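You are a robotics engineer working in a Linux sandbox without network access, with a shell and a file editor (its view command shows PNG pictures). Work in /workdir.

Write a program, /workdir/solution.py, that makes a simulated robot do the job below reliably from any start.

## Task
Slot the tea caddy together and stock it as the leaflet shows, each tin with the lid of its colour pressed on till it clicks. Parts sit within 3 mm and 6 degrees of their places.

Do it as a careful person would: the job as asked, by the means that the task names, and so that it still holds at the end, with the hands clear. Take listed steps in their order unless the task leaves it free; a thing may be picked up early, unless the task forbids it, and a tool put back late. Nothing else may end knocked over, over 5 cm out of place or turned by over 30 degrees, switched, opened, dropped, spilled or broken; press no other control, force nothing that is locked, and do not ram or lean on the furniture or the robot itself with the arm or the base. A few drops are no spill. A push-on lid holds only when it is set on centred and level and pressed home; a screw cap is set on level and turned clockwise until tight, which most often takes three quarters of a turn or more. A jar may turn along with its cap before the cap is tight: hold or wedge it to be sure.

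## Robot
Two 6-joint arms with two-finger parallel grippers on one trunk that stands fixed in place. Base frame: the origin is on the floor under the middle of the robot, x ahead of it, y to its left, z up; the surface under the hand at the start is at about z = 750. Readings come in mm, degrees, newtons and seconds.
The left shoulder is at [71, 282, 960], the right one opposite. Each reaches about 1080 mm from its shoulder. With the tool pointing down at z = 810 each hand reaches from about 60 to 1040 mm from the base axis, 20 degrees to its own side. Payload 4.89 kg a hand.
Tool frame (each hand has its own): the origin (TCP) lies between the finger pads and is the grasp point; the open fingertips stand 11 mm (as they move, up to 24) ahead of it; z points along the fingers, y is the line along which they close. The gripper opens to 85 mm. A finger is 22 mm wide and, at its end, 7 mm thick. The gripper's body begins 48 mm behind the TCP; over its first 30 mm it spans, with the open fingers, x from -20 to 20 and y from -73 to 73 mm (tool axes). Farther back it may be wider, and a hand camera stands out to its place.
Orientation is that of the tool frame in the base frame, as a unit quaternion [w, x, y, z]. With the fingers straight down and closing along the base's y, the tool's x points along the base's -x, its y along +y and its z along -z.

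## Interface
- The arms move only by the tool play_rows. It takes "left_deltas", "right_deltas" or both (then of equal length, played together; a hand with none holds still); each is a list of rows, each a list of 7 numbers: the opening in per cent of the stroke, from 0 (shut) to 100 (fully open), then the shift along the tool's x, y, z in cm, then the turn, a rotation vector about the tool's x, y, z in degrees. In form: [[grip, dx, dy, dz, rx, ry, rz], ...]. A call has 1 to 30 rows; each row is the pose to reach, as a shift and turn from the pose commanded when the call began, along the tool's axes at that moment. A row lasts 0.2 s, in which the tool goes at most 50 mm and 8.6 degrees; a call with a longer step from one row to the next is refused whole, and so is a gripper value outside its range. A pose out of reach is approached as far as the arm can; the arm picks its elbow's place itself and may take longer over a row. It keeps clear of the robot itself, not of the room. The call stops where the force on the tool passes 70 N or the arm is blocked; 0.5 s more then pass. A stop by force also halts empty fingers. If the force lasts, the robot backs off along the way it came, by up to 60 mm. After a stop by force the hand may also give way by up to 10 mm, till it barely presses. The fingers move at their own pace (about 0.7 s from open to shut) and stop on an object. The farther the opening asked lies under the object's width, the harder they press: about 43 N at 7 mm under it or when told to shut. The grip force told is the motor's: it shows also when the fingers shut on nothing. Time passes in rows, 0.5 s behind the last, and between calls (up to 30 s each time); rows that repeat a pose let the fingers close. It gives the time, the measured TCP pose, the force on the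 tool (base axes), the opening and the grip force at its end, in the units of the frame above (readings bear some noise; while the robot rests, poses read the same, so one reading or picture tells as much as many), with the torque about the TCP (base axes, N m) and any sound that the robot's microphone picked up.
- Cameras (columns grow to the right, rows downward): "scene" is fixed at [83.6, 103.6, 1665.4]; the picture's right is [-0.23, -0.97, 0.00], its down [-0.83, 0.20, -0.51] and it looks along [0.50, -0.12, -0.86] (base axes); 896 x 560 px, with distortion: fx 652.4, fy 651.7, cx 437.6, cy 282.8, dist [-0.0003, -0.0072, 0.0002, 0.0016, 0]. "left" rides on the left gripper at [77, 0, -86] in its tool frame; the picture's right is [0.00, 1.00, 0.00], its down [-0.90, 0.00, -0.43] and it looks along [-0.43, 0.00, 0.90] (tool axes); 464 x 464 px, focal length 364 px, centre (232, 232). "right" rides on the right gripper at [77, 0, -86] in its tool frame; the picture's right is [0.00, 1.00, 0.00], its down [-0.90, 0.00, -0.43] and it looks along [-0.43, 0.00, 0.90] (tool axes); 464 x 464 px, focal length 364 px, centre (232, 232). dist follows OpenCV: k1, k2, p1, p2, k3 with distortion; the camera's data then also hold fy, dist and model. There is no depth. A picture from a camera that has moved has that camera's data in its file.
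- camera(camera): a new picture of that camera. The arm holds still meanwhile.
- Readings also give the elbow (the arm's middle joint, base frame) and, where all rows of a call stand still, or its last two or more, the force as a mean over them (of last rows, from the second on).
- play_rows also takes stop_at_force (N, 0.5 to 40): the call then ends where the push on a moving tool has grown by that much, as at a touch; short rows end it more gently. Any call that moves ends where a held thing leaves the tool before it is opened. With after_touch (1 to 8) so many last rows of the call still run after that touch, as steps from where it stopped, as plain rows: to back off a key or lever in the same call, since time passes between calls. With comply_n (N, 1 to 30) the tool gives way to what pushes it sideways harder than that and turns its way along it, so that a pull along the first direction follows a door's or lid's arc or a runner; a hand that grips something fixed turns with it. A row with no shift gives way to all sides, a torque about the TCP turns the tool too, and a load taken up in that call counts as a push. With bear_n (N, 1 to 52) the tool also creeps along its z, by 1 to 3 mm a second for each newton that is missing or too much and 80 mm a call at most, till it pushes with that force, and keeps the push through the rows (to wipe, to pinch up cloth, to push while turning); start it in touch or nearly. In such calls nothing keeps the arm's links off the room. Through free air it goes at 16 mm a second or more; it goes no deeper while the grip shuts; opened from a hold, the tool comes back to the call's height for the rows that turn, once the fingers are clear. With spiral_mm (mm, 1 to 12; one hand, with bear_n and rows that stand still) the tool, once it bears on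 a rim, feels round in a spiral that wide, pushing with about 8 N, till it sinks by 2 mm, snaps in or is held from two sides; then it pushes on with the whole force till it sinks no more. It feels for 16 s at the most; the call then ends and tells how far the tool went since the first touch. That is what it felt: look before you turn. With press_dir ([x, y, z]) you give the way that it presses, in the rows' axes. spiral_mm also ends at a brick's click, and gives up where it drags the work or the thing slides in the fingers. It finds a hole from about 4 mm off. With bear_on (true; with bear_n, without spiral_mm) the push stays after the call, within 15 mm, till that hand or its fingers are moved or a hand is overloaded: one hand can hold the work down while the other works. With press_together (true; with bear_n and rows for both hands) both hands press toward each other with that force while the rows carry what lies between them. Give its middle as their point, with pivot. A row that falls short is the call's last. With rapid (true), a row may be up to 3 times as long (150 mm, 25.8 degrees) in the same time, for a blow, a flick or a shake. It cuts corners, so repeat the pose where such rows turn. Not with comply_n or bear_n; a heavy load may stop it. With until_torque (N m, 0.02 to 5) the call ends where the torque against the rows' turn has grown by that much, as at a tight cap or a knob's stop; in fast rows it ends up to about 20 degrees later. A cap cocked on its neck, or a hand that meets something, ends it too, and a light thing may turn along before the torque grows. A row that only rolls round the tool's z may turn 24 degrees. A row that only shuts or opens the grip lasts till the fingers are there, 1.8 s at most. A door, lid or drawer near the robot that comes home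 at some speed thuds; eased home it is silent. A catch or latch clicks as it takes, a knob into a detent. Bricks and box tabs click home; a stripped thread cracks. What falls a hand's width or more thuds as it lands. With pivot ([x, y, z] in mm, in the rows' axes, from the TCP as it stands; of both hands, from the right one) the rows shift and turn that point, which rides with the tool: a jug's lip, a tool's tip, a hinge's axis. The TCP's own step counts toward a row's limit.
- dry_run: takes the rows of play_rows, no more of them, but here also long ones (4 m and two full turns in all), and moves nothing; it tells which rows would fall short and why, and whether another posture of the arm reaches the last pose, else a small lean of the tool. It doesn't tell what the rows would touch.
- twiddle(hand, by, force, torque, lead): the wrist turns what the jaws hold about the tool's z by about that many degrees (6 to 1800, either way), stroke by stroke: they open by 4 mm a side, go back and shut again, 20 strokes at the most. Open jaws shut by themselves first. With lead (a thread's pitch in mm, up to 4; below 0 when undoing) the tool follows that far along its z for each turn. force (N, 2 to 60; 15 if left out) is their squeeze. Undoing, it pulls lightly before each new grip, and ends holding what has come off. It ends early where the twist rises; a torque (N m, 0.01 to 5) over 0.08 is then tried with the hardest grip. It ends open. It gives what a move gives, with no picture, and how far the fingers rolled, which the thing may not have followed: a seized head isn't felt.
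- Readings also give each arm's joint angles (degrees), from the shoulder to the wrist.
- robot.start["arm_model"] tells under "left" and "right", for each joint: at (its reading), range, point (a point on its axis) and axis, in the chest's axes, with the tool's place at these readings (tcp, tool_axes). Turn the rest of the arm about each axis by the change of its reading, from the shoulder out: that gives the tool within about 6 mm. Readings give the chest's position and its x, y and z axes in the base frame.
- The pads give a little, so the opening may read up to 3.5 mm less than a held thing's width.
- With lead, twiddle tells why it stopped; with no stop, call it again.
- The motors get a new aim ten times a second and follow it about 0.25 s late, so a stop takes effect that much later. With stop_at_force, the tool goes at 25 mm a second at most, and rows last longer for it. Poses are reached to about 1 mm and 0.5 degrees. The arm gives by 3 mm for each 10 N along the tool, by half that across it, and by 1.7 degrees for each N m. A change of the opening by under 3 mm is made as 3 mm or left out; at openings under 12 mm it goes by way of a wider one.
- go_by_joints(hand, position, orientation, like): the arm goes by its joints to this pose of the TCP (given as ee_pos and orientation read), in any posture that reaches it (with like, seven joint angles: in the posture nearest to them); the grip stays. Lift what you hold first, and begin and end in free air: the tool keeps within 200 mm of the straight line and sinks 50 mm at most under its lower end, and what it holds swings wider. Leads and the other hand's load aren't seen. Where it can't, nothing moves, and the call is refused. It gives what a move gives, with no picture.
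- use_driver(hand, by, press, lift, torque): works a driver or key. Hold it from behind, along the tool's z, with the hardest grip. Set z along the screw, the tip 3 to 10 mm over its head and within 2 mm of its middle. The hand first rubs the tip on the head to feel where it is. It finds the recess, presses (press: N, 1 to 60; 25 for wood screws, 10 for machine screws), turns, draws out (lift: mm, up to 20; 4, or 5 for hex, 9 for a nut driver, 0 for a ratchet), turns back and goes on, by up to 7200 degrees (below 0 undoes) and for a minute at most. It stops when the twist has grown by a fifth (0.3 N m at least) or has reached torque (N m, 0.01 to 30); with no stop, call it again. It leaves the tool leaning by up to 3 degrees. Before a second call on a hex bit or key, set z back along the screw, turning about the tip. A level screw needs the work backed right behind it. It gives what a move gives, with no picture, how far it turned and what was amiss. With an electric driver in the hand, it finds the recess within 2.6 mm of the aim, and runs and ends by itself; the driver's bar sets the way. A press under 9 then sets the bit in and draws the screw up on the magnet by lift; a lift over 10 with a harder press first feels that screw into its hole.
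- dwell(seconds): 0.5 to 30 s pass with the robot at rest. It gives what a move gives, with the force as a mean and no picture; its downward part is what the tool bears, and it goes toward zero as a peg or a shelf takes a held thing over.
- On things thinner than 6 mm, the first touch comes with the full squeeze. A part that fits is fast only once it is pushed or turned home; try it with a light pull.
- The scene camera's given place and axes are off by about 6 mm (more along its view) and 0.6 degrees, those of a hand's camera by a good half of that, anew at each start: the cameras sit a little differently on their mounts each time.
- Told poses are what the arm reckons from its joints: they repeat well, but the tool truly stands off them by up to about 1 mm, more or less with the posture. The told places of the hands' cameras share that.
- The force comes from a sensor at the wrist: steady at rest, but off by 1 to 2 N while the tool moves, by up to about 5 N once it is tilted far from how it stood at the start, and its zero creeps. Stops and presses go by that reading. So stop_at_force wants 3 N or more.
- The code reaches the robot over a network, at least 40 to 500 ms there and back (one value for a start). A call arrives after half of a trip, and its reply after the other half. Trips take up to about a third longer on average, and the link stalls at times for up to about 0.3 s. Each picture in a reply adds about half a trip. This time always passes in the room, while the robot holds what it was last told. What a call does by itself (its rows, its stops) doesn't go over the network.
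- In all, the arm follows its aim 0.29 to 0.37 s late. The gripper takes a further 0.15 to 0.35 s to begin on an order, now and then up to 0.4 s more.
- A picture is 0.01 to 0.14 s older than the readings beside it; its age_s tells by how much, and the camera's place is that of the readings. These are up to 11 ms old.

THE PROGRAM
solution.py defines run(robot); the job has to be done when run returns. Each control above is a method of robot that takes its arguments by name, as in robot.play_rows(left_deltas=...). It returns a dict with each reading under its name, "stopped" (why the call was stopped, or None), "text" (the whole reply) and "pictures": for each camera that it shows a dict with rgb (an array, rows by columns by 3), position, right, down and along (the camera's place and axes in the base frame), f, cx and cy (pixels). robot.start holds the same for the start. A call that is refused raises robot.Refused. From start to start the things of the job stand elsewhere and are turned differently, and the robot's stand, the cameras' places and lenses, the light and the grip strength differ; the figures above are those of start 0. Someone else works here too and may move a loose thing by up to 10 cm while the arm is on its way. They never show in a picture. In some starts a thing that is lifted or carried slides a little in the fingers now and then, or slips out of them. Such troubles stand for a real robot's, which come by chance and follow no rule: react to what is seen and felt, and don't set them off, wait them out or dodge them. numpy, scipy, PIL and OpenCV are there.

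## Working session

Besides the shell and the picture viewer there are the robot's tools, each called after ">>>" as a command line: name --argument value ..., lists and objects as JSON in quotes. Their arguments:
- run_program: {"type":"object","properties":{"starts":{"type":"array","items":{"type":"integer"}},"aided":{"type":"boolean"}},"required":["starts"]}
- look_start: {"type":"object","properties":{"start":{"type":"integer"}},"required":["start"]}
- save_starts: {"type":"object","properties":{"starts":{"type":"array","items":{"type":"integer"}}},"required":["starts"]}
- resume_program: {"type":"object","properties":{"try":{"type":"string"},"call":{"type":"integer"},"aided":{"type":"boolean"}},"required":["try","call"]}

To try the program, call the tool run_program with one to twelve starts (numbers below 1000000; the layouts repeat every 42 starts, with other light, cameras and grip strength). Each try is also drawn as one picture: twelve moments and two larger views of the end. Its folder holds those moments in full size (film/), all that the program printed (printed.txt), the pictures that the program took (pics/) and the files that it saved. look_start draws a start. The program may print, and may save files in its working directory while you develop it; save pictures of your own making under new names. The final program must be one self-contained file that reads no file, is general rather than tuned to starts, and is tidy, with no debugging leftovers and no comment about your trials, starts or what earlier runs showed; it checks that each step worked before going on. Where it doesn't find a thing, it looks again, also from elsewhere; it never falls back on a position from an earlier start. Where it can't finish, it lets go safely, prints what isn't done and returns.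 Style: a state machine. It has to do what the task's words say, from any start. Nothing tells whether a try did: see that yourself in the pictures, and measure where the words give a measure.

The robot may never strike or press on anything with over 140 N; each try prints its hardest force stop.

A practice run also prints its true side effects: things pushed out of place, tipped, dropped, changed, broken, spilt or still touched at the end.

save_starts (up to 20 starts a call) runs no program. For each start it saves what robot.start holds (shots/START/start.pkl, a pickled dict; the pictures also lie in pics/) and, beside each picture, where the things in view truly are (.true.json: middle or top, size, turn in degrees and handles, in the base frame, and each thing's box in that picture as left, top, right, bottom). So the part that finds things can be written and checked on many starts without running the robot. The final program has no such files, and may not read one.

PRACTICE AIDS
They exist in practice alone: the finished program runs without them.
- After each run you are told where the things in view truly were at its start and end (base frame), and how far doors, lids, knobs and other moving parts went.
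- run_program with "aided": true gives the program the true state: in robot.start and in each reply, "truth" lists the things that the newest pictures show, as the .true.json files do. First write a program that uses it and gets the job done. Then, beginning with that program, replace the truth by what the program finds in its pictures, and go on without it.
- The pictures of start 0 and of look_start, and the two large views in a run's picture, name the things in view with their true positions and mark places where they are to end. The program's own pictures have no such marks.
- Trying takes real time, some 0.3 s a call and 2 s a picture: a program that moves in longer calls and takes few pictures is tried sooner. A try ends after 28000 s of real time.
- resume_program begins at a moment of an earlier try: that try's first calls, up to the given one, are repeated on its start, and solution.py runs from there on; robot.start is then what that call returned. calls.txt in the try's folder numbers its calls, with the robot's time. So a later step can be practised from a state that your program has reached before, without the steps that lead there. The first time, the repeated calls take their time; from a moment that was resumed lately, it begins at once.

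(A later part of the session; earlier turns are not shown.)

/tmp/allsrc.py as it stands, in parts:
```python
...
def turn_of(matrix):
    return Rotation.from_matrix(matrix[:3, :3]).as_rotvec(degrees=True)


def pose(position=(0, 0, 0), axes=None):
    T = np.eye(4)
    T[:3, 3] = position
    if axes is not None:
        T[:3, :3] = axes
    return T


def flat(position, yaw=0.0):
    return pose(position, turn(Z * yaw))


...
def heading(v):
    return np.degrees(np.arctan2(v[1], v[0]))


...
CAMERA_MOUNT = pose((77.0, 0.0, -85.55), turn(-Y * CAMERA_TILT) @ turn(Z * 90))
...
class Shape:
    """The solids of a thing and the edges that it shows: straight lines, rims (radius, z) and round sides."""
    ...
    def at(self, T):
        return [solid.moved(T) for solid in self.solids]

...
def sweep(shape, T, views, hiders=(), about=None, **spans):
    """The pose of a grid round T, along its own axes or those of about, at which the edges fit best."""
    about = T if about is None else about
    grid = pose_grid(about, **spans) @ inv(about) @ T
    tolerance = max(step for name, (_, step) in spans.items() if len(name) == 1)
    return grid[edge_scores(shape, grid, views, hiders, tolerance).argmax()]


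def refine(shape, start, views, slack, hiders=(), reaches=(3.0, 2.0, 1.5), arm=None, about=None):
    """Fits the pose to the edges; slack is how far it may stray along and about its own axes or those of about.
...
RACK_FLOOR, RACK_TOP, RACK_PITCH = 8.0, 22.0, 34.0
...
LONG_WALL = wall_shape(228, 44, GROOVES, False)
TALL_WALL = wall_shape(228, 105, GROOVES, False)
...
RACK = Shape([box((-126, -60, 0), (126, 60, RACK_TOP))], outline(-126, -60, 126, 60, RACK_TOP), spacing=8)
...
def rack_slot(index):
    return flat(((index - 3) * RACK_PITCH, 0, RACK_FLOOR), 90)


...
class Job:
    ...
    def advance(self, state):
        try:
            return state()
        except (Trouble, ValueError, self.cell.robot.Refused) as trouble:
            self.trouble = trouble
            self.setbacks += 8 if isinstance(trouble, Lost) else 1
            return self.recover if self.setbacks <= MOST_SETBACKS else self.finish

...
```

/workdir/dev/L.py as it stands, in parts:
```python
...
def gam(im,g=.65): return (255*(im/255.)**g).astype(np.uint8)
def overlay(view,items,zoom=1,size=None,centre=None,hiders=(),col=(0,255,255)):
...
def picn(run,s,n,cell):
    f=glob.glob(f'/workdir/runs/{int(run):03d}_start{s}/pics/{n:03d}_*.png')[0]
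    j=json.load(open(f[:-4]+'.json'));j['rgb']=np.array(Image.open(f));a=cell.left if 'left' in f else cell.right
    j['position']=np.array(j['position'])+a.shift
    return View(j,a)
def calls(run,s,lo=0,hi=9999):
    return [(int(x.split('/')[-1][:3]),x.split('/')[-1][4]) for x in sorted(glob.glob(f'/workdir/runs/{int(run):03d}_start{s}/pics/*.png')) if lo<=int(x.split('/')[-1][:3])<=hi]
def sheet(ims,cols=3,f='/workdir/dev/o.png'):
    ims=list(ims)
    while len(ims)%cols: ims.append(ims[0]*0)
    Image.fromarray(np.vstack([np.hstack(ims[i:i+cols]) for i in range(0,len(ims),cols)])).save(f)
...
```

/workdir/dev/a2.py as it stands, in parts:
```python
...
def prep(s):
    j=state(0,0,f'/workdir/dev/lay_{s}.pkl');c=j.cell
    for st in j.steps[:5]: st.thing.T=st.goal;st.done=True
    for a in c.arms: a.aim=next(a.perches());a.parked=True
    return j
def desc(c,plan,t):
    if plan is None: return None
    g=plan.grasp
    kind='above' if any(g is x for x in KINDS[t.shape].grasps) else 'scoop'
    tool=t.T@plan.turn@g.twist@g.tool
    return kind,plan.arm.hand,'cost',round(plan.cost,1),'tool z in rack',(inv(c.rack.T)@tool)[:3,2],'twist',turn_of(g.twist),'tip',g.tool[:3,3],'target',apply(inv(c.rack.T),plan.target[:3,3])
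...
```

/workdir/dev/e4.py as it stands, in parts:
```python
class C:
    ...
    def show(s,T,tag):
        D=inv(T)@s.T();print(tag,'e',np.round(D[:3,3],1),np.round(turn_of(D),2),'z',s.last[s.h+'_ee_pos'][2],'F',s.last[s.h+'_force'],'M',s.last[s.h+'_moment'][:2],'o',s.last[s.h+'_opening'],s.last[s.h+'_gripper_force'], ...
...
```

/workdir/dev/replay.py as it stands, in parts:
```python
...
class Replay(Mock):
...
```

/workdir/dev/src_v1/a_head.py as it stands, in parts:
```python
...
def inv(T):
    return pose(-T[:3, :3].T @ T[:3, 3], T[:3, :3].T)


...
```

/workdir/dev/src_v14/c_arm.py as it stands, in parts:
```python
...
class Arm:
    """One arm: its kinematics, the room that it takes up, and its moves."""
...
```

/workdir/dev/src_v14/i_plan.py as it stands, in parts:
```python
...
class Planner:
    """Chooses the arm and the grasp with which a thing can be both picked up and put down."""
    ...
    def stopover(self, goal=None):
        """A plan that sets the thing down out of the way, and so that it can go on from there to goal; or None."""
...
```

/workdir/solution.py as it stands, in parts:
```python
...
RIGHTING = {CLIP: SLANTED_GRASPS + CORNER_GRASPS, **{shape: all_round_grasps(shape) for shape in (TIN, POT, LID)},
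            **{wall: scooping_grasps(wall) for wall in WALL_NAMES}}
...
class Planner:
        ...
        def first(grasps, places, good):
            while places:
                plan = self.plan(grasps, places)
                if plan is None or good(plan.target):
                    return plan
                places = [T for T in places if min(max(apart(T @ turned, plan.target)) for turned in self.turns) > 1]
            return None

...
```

```bash
cd /workdir/dev; cat > a4.py <<'E'
from a2 import *
for s in (319,38,40,301):
  j=prep(s);c=j.cell;st=j.steps[5];t=st.thing;P=Planner(c,t)
  print(s,'stop',desc(c,P.stopover(st.aim),t))
ims=[]
for s in (302,317,318,320,321,322,323,324,325,343,385):
    ims.append(gam(np.array(Image.open(f'/workdir/runs/053_start{s}/film.png').convert('RGB'))[600:1000,0:640]))
    cv2.putText(ims[-1],str(s),(5,20),0,.7,(0,255,255))
sheet(ims,3)
E
python a4.py; for v in src_v*; do echo $v; grep -n -A1 "shape in RACK_WALLS and self.thing.T\[2, 2\] > 0.98" $v/i_plan.py; done
```

```text
319 stop ('scoop', 'left', 'cost', np.float64(24.7), 'tool z in rack', array([-0.34,  0.  , -0.94]), 'twist', array([20., -0.,  0.]), 'tip', array([-0. ,  0. , 53.6]), 'target', array([0., 0., 8.]))
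38 stop ('scoop', 'left', 'cost', np.float64(24.7), 'tool z in rack', array([-0.34,  0.  , -0.94]), 'twist', array([20., -0.,  0.]), 'tip', array([-0. ,  0. , 53.6]), 'target', array([0., 0., 8.]))
40 stop ('scoop', 'left', 'cost', np.float64(15.3), 'tool z in rack', array([ 0.  ,  0.71, -0.71]), 'twist', array([0., 0., 0.]), 'tip', array([-120.78,    0.  ,   50.78]), 'target', array([-0.,  0.,  8.]))
301 stop ('scoop', 'left', 'cost', np.float64(16.7), 'tool z in rack', array([ 0.  ,  0.71, -0.71]), 'twist', array([0., 0., 0.]), 'tip', array([120.78,   0.  ,  50.78]), 'target', array([34.,  0.,  8.]))
src_v1
src_v10
224:        if shape in RACK_WALLS and self.thing.T[2, 2] > 0.98:
225-            return first(self.kind.grasps, stands, handy)
src_v11
247:        if shape in RACK_WALLS and self.thing.T[2, 2] > 0.98:
248-            return first(self.kind.grasps, stands, handy)
src_v12
251:        if shape in RACK_WALLS and self.thing.T[2, 2] > 0.98:
252-            return first(self.kind.grasps, stands, handy)
src_v13
262:        if shape in RACK_WALLS and self.thing.T[2, 2] > 0.98:
263-            return first(self.kind.grasps, stands, handy) or first(RIGHTING[shape], stands, handy)
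src_v14
262:        if shape in RACK_WALLS and self.thing.T[2, 2] > 0.98:
263-            return first(self.kind.grasps, stands, handy) or first(RIGHTING[shape], stands, handy)
src_v2
src_v3
src_v4
src_v5
src_v6
src_v7
224:        if shape in RACK_WALLS and self.thing.T[2, 2] > 0.98:
225-            return first(self.kind.grasps, stands, handy)
src_v8
224:        if shape in RACK_WALLS and self.thing.T[2, 2] > 0.98:
225-            return first(self.kind.grasps, stands, handy)
src_v9
224:        if shape in RACK_WALLS and self.thing.T[2, 2] > 0.98:
225-            return first(self.kind.grasps, stands, handy)
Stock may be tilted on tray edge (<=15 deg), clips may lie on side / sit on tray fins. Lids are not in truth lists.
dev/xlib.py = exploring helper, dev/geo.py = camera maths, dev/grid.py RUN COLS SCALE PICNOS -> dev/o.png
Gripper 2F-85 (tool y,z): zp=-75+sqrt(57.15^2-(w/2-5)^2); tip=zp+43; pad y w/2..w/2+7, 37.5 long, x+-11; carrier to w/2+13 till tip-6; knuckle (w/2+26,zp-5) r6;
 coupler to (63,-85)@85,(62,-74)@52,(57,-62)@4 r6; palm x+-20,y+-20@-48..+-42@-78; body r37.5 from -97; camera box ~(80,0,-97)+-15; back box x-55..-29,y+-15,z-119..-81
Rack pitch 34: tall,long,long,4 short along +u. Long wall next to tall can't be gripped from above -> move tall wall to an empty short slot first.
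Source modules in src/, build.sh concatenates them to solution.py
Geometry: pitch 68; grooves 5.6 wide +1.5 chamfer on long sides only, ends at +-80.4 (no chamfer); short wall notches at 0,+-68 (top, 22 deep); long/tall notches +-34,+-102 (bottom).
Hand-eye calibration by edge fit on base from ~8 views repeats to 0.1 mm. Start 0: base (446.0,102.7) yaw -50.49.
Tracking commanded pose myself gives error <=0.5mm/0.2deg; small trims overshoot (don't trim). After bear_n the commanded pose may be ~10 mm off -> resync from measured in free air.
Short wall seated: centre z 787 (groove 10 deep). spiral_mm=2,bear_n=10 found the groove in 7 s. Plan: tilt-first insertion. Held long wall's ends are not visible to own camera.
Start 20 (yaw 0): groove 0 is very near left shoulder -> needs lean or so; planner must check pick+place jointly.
camera() reply has only pictures (no readings). ee_pos readings have a constant per-start offset (~1.3mm left) vs told camera -> work in the camera-told frame (tool = told @ inv(MOUNT)).
```

View /workdir/dev/o.png

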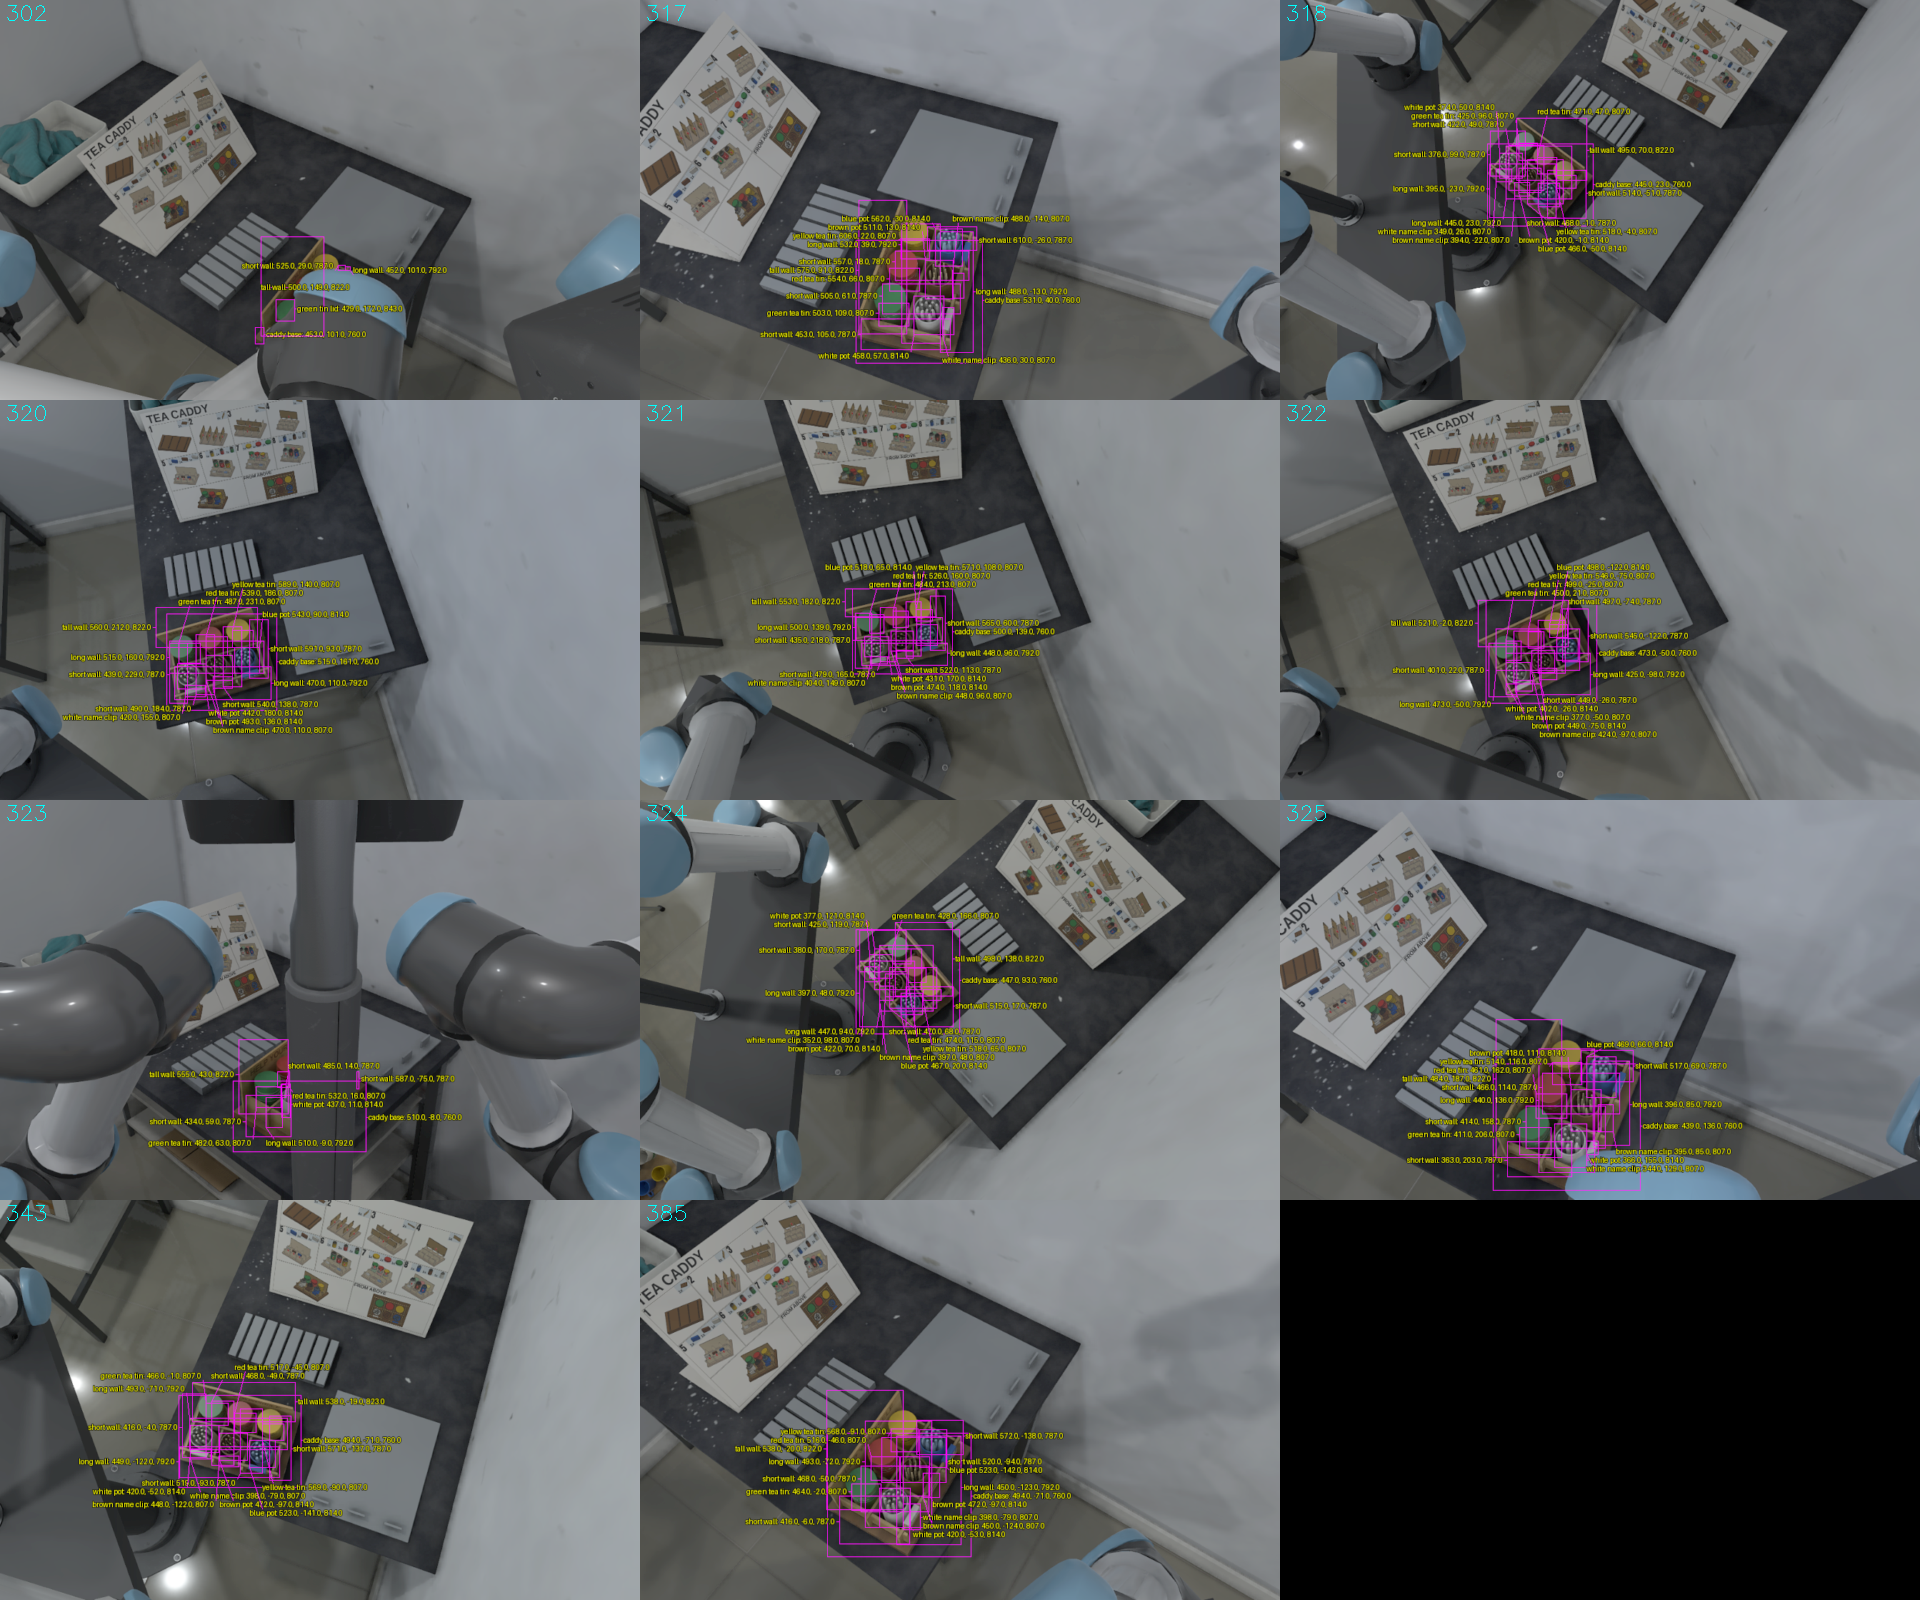

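```bash
cd /workdir/dev; cat > a5.py <<'E'
from a2 import *
from replay import Replay
j=prep(319);c=j.cell
R=Replay(53,319);R.files=[f for f in R.files if int(f.split('/')[-1][:3])>=224]
c.robot=R
for a in c.arms: a.robot=R;a.note_offset=lambda p:None
st=j.steps[5];j.step=st;j.thing=t=st.thing;t.seen=False;j.final=False;j.arm=c.left;st.tries=1
R0=c.rack.T.copy()
def rel(T): 
    D=inv(R0)@T;return np.r_[D[:3,3],turn_of(flat((0,0,0),-90)@D)].round(1)
def wrapm(o,name,show):
    f=getattr(o,name)
    def g(*a,**k):
        r=f(*a,**k);show(a,r);return r
    setattr(o,name,g)
wrapm(c,'follow',lambda a,r:print('    follow',a[0].name,r,(inv(R0)@a[0].T)[:2,3]) if a[0] is c.rack else None)
wrapm(c,'relocate',lambda a,r:print('    relocate',a[1].name,(inv(R0)@a[1].T)[:2,3],heading((inv(R0)@a[1].T)[:3,0])))
wrapm(c,'fit',lambda a,r:print('    fit',a[0].name,rel(r[0]),round(r[1],2)))
wrapm(c,'fit_level',lambda a,r:print('    fit_level',a[0].name,rel(a[1]),'->',rel(r[0]),round(r[1],2)))
wrapm(c,'find',lambda a,r:print('    find',a[0].name,None if r[0] is None else rel(r[0]),round(r[1],2)))
hold=Arm.holds
c.left.holds=lambda *a,**k:True
c.left.check_load=lambda *a,**k:None
s=j.next_step
for i in range(40):
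    print(s.__name__,R.files[0].split('/')[-1][:3],j.thing.name,j.trouble,'tall',None if c.parts[0].T is None else rel(c.parts[0].T),flush=True)
    if s.__name__=='pick': 
        print('   ',desc(c,j.plan,j.thing))
        if int(R.files[0].split('/')[-1][:3])>=305:
            from replay import save
            v=picn(53,319,int(R.files[0].split('/')[-1][:3]),c);v.held=[]
            c.left.aim=v.told@inv(CAMERA_MOUNT)
            sheet([overlay(v,[(RACK,c.rack.T),(t.shape,t.T),(TALL_WALL,c.parts[0].T)],2)],1)
            pickle.dump((c.rack.T,t.T,c.parts[0].T),open('/tmp/p319.pkl','wb'))
    if s.__name__ in('carry',):
        R.files.pop(0);j.thing.T=j.destination;j.thing.in_hand=None;c.left.load=None;s=j.check;continue
    s=j.advance(s)
    if int(R.files[0].split('/')[-1][:3])>320: break
E
sed -n 200,290p ../src/c_arm.py; timeout 400 python a5.py
```

```text
        self.heard += re.findall(r"heard: (.*)", reply["text"])
        stopped, tool = reply["stopped"], self.tool
        if stopped and "row's line" in stopped:
            line = [between(A, B, s) for A, B in zip([self.aim] + poses, poses) for s in np.linspace(0, 1, 21)]
            self.aim = min(line, key=lambda T: sum(apart(T, tool)))
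        else:
            self.aim = tool if stopped else poses[-1]
        return stopped

    def heard_click(self):
        return any("snap" in sound or "click" in sound for sound in self.heard)

    def settle(self):
        """In free air the arm stands where it was sent; if it does not, go on from where it is."""
        gap, angle = apart(self.aim, self.tool)
        if gap > 1.6 or angle > 0.8:
            self.play([self.aim] * 2)
            gap, angle = apart(self.aim, self.tool)
            if gap > 1.6 or angle > 0.8:
                self.aim = self.tool

    def move(self, *goals, grip=None, step=ROW_SHIFT):
        """Goes through the poses in free air, easing into each."""
        for _ in range(2):
            path = []
            for A, B in zip((self.aim,) + goals, goals):
                if max(apart(A, B)) > 0.05 or B is goals[-1]:
                    leg = self.leg(A, B, step)
                    path += leg[:-1] + [between(([A] + leg)[-2], B, 0.7), B]
            while path:
                count = min(len(path), CALL_ROWS)
                while np.abs(np.cumsum([apart(A, B)[1] for A, B in zip([self.aim] + path, path[:count])]))[-1] > 170:
                    count -= 1
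                stopped = self.play(path[:count], grip)
                path = path[count:]
                self.check_load()
                if stopped:
                    raise Trouble(f"the {self.hand} arm {stopped}")
            self.settle()
            if apart(self.aim, goals[-1])[0] < 0.01:
                return
            goals = goals[-1:]
        if apart(self.tool, goals[-1])[0] > 3:
            self.fall_short(goals[-1])

    def bar(self, goal):
        """Notes a posture that the arm has turned out not to get to, so that the next plan does not count on it."""
        self.barred.append(self.posture(goal)[3][0])

    def fall_short(self, goal):
        self.bar(goal)
        self.aim = self.tool
        raise NoWay(f"the {self.hand} arm fell short of its goal")

    def holds(self, width, slack=0.0):
        """Whether the fingers have stopped on something of about that width, which may lie askew between them."""
        return width - min(6.0, 0.6 * width) < self.opening < width + max(3.0, 0.12 * width) + 1.5 * slack

    def check_load(self):
        if self.load is not None and not self.holds(self.load.width):
            raise Trouble(f"the {self.load.name} slipped out of the fingers")

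        self.play([self.aim], opening)

    def feel(self, *goals, force, step):
        """Goes through the poses until the push has grown by force. Returns whether it touched."""
        path, stopped = [T for A, B in zip((self.aim,) + goals, goals) for T in self.leg(A, B, step)], None
        while path and not stopped:
            stopped, path = self.play(path[:CALL_ROWS], stop_at_force=force), path[CALL_ROWS:]
            self.check_load()
        lagging = apart(self.aim, self.tool)[0] > 4 + np.linalg.norm(self.force) / 2
        if "robot's body" in (stopped or "") or not stopped and lagging:
            self.fall_short(goals[-1])
        return bool(stopped)

    def grope(self, radius):
        """Bears down lightly and feels round in a spiral until what is held sinks in."""
        down = self.aim[:3, :3].T @ -Z
        self.play([self.aim] * 2, bear_n=10, spiral_mm=radius, press_dir=[float(v) for v in down])
        self.aim = self.tool
        self.check_load()

    def picture(self):
        picture = self.robot.camera(camera=self.hand)["pictures"][self.hand]
        self.note_offset(picture)
        view = View({**picture, "position": picture["position"] + self.shift}, self)
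        if apart(self.aim, view.tool)[0] < 1.6:
            self.aim = between(self.aim, view.tool, 0.3)
        return view

next_step 224 long wall None tall [-102.    0.    8.    0.    0.    0.]
sight 224 long wall None tall [-102.    0.    8.    0.    0.    0.]
    follow rack False [0. 0.]
    relocate rack [-24.87   0.15] 0.17654055386738882
    fit long wall [-86.1  -2.7   6.4  -0.9  -0.1   0.2] 0.43
    follow rack False [-24.87   0.15]
    relocate rack [-24.95  -0.15] 0.090763205793807
    fit long wall [-85.4   2.7   4.   -1.1   1.7  -0.3] 0.48
survey 246 long wall the long wall is not to be found tall [-127.    -0.3    8.    -0.     0.     0.1]
find_stock 253 long wall the long wall is not to be found tall [-127.    -0.3    8.    -0.     0.     0.1]
    find long wall [-81.7   0.6   8.3  -0.3   0.    0.2] 0.9
next_step 253 long wall the long wall is not to be found tall [-127.    -0.3    8.    -0.     0.     0.1]
sight 253 long wall the long wall is not to be found tall [-127.    -0.3    8.    -0.     0.     0.1]
    follow rack True [-25.44  -0.03]
    fit long wall [-82.3   0.5   7.8  -0.   -0.    0.2] 0.94
choose 255 long wall the long wall is not to be found tall [-127.4   -0.3    8.    -0.     0.     0.1]
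pick 255 long wall the long wall is not to be found tall [-127.4   -0.3    8.    -0.     0.     0.1]
    ('scoop', 'left', 'cost', np.float64(17.5), 'tool z in rack', array([ 0.34,  0.  , -0.94]), 'twist', array([-20.,  -0.,  -0.]), 'tip', array([-0. ,  0. , 53.6]), 'target', array([0., 0., 8.]))
    fit_level long wall [ -82.3    0.5    7.8    0.1   -0.  -179.8] -> [ -82.2    0.8    7.8    0.1   -0.1 -179.8] 0.87
    fit long wall [ -82.1    0.6    7.8    0.1   -0.4 -179.8] 0.91
carry 260 long wall the long wall is not to be found tall [-127.4   -0.3    8.    -0.     0.     0.1]
check 269 long wall the long wall is not to be found tall [-127.4   -0.3    8.    -0.     0.     0.1]
next_step 269 long wall the long wall is not to be found tall [-127.4   -0.3    8.    -0.     0.     0.1]
sight 269 long wall the long wall is not to be found tall [-127.4   -0.3    8.    -0.     0.     0.1]
    follow rack False [-25.44  -0.03]
    relocate rack [-38.06   0.01] 0.012354595104337245
    fit long wall [-33.3   4.9  11.    0.2   0.7 180. ] 0.37
    follow rack False [-38.06   0.01]
    relocate rack [-37.7   -0.45] -0.10528828332957181
    fit long wall [ -30.3   -2.7    8.    -0.    -2.7 -180. ] 0.44
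survey 290 long wall the long wall is not to be found tall [-139.7   -0.3    8.    -0.    -0.    -0.1]
find_stock 297 long wall the long wall is not to be found tall [-139.7   -0.3    8.    -0.    -0.    -0.1]
    find long wall [-24.2  10.9   7.3  -2.9  -0.7   0.1] 0.73
next_step 297 long wall the long wall is not to be found tall [-139.7   -0.3    8.    -0.    -0.    -0.1]
sight 297 long wall the long wall is not to be found tall [-139.7   -0.3    8.    -0.    -0.    -0.1]
    follow rack False [-37.7   -0.45]
    relocate rack [-38.05   0.05] -0.022406693081164462
    fit long wall [-23.1   2.6   1.7   0.2  -0.4   0.3] 0.85
choose 305 long wall the long wall is not to be found tall [-140.     0.1    8.    -0.    -0.    -0. ]
pick 305 long wall the long wall is not to be found tall [-140.     0.1    8.    -0.    -0.    -0. ]
    ('scoop', 'left', 'cost', np.float64(4.1), 'tool z in rack', array([-0.  ,  0.01, -1.  ]), 'twist', array([0., 0., 0.]), 'tip', array([-0. ,  0. , 53.6]), 'target', array([0., 0., 8.]))
    fit_level long wall [ -23.1    2.6    1.7    0.7    0.3 -179.7] -> [-27.7  -7.    1.7  -0.7  -0.3 179.9] 0.81
recover 309 long wall the long wall is no longer where it was tall [-140.     0.1    8.    -0.    -0.    -0. ]
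next_step 309 long wall the long wall is no longer where it was tall [-140.     0.1    8.    -0.    -0.    -0. ]
sight 309 long wall the long wall is no longer where it was tall [-140.     0.1    8.    -0.    -0.    -0. ]
    follow rack False [-38.05   0.05]
    relocate rack [-38.06   0.14] 0.02505567086875019
    fit long wall [ -23.2    3.     1.4    0.3    1.4 -179.9] 0.84
choose 319 long wall the long wall is no longer where it was tall [-140.1    0.1    8.    -0.    -0.     0. ]
pick 319 long wall the long wall is no longer where it was tall [-140.1    0.1    8.    -0.    -0.     0. ]
    ('scoop', 'left', 'cost', np.float64(4.6), 'tool z in rack', array([-0.02,  0.  , -1.  ]), 'twist', array([0., 0., 0.]), 'tip', array([-0. ,  0. , 53.6]), 'target', array([0., 0., 8.]))
    fit_level long wall [ -23.2    3.     1.4    0.3    1.4 -179.9] -> [-28.3  -1.5   1.4  -0.3  -1.5 179.9] 0.82
```

```bash
cd /workdir/dev; cat > a6.py <<'E'
import glob,collections
for run in range(43,54):
    out=[]
    for d in sorted(glob.glob(f'/workdir/runs/{run:03d}_start*')):
        try: L=[l.split() for l in open(d+'/calls.txt')]
        except: continue
        L=[(int(l[0]),float(l[1]),l[3]) for l in L if len(l)>3 and l[0].isdigit()]
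        src=open(d+'/solution.py').read()
        new='stands, handy) or first(RIGHTING[shape], stands, handy)\n        if shape not in' in src
        g=[b[0] for a,b in zip(L,L[1:]) if b[2]=='play_rows' and a[2]=='play_rows' and b[1]-a[1]>7.5 and 150<b[0]<235]
        out.append(f"{d.split('start')[1]}:{len(L)}{g if g else ''}")
    if out: print(run,new,' '.join(out))
E
python a6.py; ls ../shots | tr '\n' ' '; nproc; grep -n "def refine" -A48 ../src/d_view.py; grep -n "def sweep" -A25 ../src/*.py
```

```text
43 False 215:606 216:554 217:853 218:705 219:661 220:533 221:513 222:624 223:831 224:546 225:468 226:575
44 False 227:589 228:485 229:525 230:501 231:471 232:468 233:507 234:500[221] 235:506 236:492 237:477 238:477
45 False 239:718 240:502 241:559 252:585 253:170 254:580 255:660 256:537 257:635 258:435 259:579 260:548
46 False 253:565
47 False 240:377
48 False 261:746[192, 194, 203, 205] 262:567 263:148 264:577 265:156 266:594 267:470 268:678 269:258 270:512 271:724 272:456
49 True 273:563 274:526 32:408 33:483 34:544[170, 172, 179, 181] 35:679[165, 167, 174, 176, 183] 36:499[155, 157, 164, 166] 37:505[160, 162, 169, 171] 38:374[158, 160, 167, 169] 39:492 40:278 41:467
51 True 122:528[159, 161, 170, 172] 124:588 294:449 295:478[157, 159, 166, 168] 296:469[168, 170, 177, 179] 297:530[155] 298:485 299:466 300:434 301:505 80:526[161, 163, 170, 172] 82:573
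53 True 302:465 317:529 318:507 319:391[166, 168, 175, 177] 320:463 321:466[197] 322:520 323:458 324:411 325:422 343:533 385:567
0 1 10 11 12 13 14 15 16 17 18 19 2 20 21 22 23 24 25 26 27 28 29 3 30 301 31 319 32 33 34 35 36 37 38 39 4 40 41 5 6 7 8 9 2
249:def refine(shape, start, views, slack, hiders=(), reaches=(3.0, 2.0, 1.5), arm=None, about=None):
250-    """Fits the pose to the edges; slack is how far it may stray along and about its own axes or those of about.
251-
252-    With arm, that hand's camera mount is fitted along. Returns the pose and the share of edge points borne out."""
253-    about = start if about is None else about
254-    slack = np.r_[np.maximum(slack, 1e-3), [4.0] * 3 + [0.5] * 3 if arm else []]
255-    step = np.r_[np.zeros(6), arm.mount if arm else []]
256-    support = 0.0
257-    for reach in reaches:
258-        T, matches, count = stepped(start, step, about), [], 0
259-        for view in views:
260-            points, ways = shape.edges(T, view, hiders)
261-            count += len(points)
262-            if len(points):
263-                uv, normal = project_edges(view, T, points, ways)
264-                offset, weight = view.snap(uv, normal, reach)
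265-                matches.append((view, points, uv + normal * offset[:, None], normal, weight))
266-        if count < 8:
267-            return T, 0.0
268-
269-        def misses(step):
270-            T = stepped(start, step, about)
271-            return np.concatenate([((view.project(apply(T, points), nudged(view.told, step[6:]) if arm else None) - found)
272-                                    * normal).sum(1) for view, points, found, normal, _ in matches])
273-
274-        weights = np.concatenate([match[4] for match in matches])
275-        miss = misses(step)
276-        slopes = np.stack([(misses(step + 0.01 * e) - miss) / 0.01 for e in np.eye(len(step))], 1)
277-        change = np.zeros(len(step))
278-        for k in range(6):
279-            w = weights / (1 + ((miss + slopes @ change) / (reach / min(1 + k, 3.5))) ** 2)
280-            change = -np.linalg.solve((slopes.T * w) @ slopes + np.diag(slack ** -2.0), (slopes.T * w) @ miss + step / slack ** 2)
281-        step = step + change
282-        support = ((np.abs(miss + slopes @ change) < 0.9) & (weights > 0.15)).sum() / max(count, 20)
283-        if arm:
284-            arm.mount = step[6:]
285-    return stepped(start, step, about), support
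286-
../src/d_view.py:241:def sweep(shape, T, views, hiders=(), about=None, **spans):
../src/d_view.py-242-    """The pose of a grid round T, along its own axes or those of about, at which the edges fit best."""
../src/d_view.py-243-    about = T if about is None else about
../src/d_view.py-244-    grid = pose_grid(about, **spans) @ inv(about) @ T
../src/d_view.py-245-    tolerance = max(step for name, (_, step) in spans.items() if len(name) == 1)
../src/d_view.py-246-    return grid[edge_scores(shape, grid, views, hiders, tolerance).argmax()]
../src/d_view.py-247-
../src/d_view.py-248-
../src/d_view.py-249-def refine(shape, start, views, slack, hiders=(), reaches=(3.0, 2.0, 1.5), arm=None, about=None):
../src/d_view.py-250-    """Fits the pose to the edges; slack is how far it may stray along and about its own axes or those of about.
../src/d_view.py-251-
../src/d_view.py-252-    With arm, that hand's camera mount is fitted along. Returns the pose and the share of edge points borne out."""
../src/d_view.py-253-    about = start if about is None else about
../src/d_view.py-254-    slack = np.r_[np.maximum(slack, 1e-3), [4.0] * 3 + [0.5] * 3 if arm else []]
../src/d_view.py-255-    step = np.r_[np.zeros(6), arm.mount if arm else []]
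../src/d_view.py-256-    support = 0.0
../src/d_view.py-257-    for reach in reaches:
../src/d_view.py-258-        T, matches, count = stepped(start, step, about), [], 0
../src/d_view.py-259-        for view in views:
../src/d_view.py-260-            points, ways = shape.edges(T, view, hiders)
../src/d_view.py-261-            count += len(points)
../src/d_view.py-262-            if len(points):
../src/d_view.py-263-                uv, normal = project_edges(view, T, points, ways)
../src/d_view.py-264-                offset, weight = view.snap(uv, normal, reach)
../src/d_view.py-265-                matches.append((view, points, uv + normal * offset[:, None], normal, weight))
../src/d_view.py-266-        if count < 8:
```

```bash
cd /workdir/dev; cat > a7.py <<'E'
from a2 import *
j=prep(319);c=j.cell;R0=c.rack.T.copy();t=j.steps[5].thing
SL=Shape(RACK.solids,RACK.lines+[((x+s,-60,RACK_TOP),(x+s,60,RACK_TOP)) for x in RACK_PITCH*np.arange(-3,4) for s in (-3.3,3.3)],spacing=8)
for ns,x0,xl in (((227,229,232),-24.9,-82),((239,241,243),-24.9,-82),((272,274,276),-38,-25),((284,286,288),-38,-25),((299,301,303),-38,-25)):
    views=[picn(53,319,n,c) for n in ns]
    for v in views: v.held=[]
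    T0=R0@pose(x0*X)
    hid=TALL_WALL.at(T0@rack_slot(0))+LONG_WALL.at(R0@flat((xl-11,0,8),90))+c.base.solids
    for name,sh in (('bare',RACK),('slotted',SL)):
        t0=time.time()
        s=sweep(sh,T0,views,hid,x=(15,1.5))
        res=[refine(sh,st,views,(5,5,0,0,0,2),hid,(4,3,2,1.5)) for st in (T0,s)]
        print(ns,name,[((inv(R0)@T)[:2,3],round(m,2)) for T,m in res],round(time.time()-t0,1))
E
python a7.py
```

```text
(227, 229, 232) bare [(array([-24.5 ,   0.13]), np.float64(0.48)), (array([-14.5 ,   0.16]), np.float64(0.74))] 0.1
(227, 229, 232) slotted [(array([-20.4 ,   0.16]), np.float64(0.55)), (array([-14.09,   0.16]), np.float64(0.9))] 0.1
(239, 241, 243) bare [(array([-24.95,  -0.18]), np.float64(0.54)), (array([-14.45,  -0.18]), np.float64(0.76))] 0.1
(239, 241, 243) slotted [(array([-20.39,  -0.17]), np.float64(0.51)), (array([-14.15,  -0.2 ]), np.float64(0.79))] 0.1
(272, 274, 276) bare [(array([-38.06,  -0.  ]), np.float64(0.47)), (array([-27.73,   0.04]), np.float64(0.77))] 0.1
(272, 274, 276) slotted [(array([-33.68,   0.01]), np.float64(0.49)), (array([-27.39,   0.01]), np.float64(0.85))] 0.1
(284, 286, 288) bare [(array([-37.17,  -0.39]), np.float64(0.52)), (array([-27.57,  -0.45]), np.float64(0.81))] 0.1
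(284, 286, 288) slotted [(array([-33.28,  -0.39]), np.float64(0.55)), (array([-26.93,  -0.45]), np.float64(0.81))] 0.1
(299, 301, 303) bare [(array([-37.7,  -0. ]), np.float64(0.5)), (array([-27.74,   0.03]), np.float64(0.78))] 0.1
(299, 301, 303) slotted [(array([-33.82,   0.01]), np.float64(0.48)), (array([-27.39,   0.03]), np.float64(0.8))] 0.1
```

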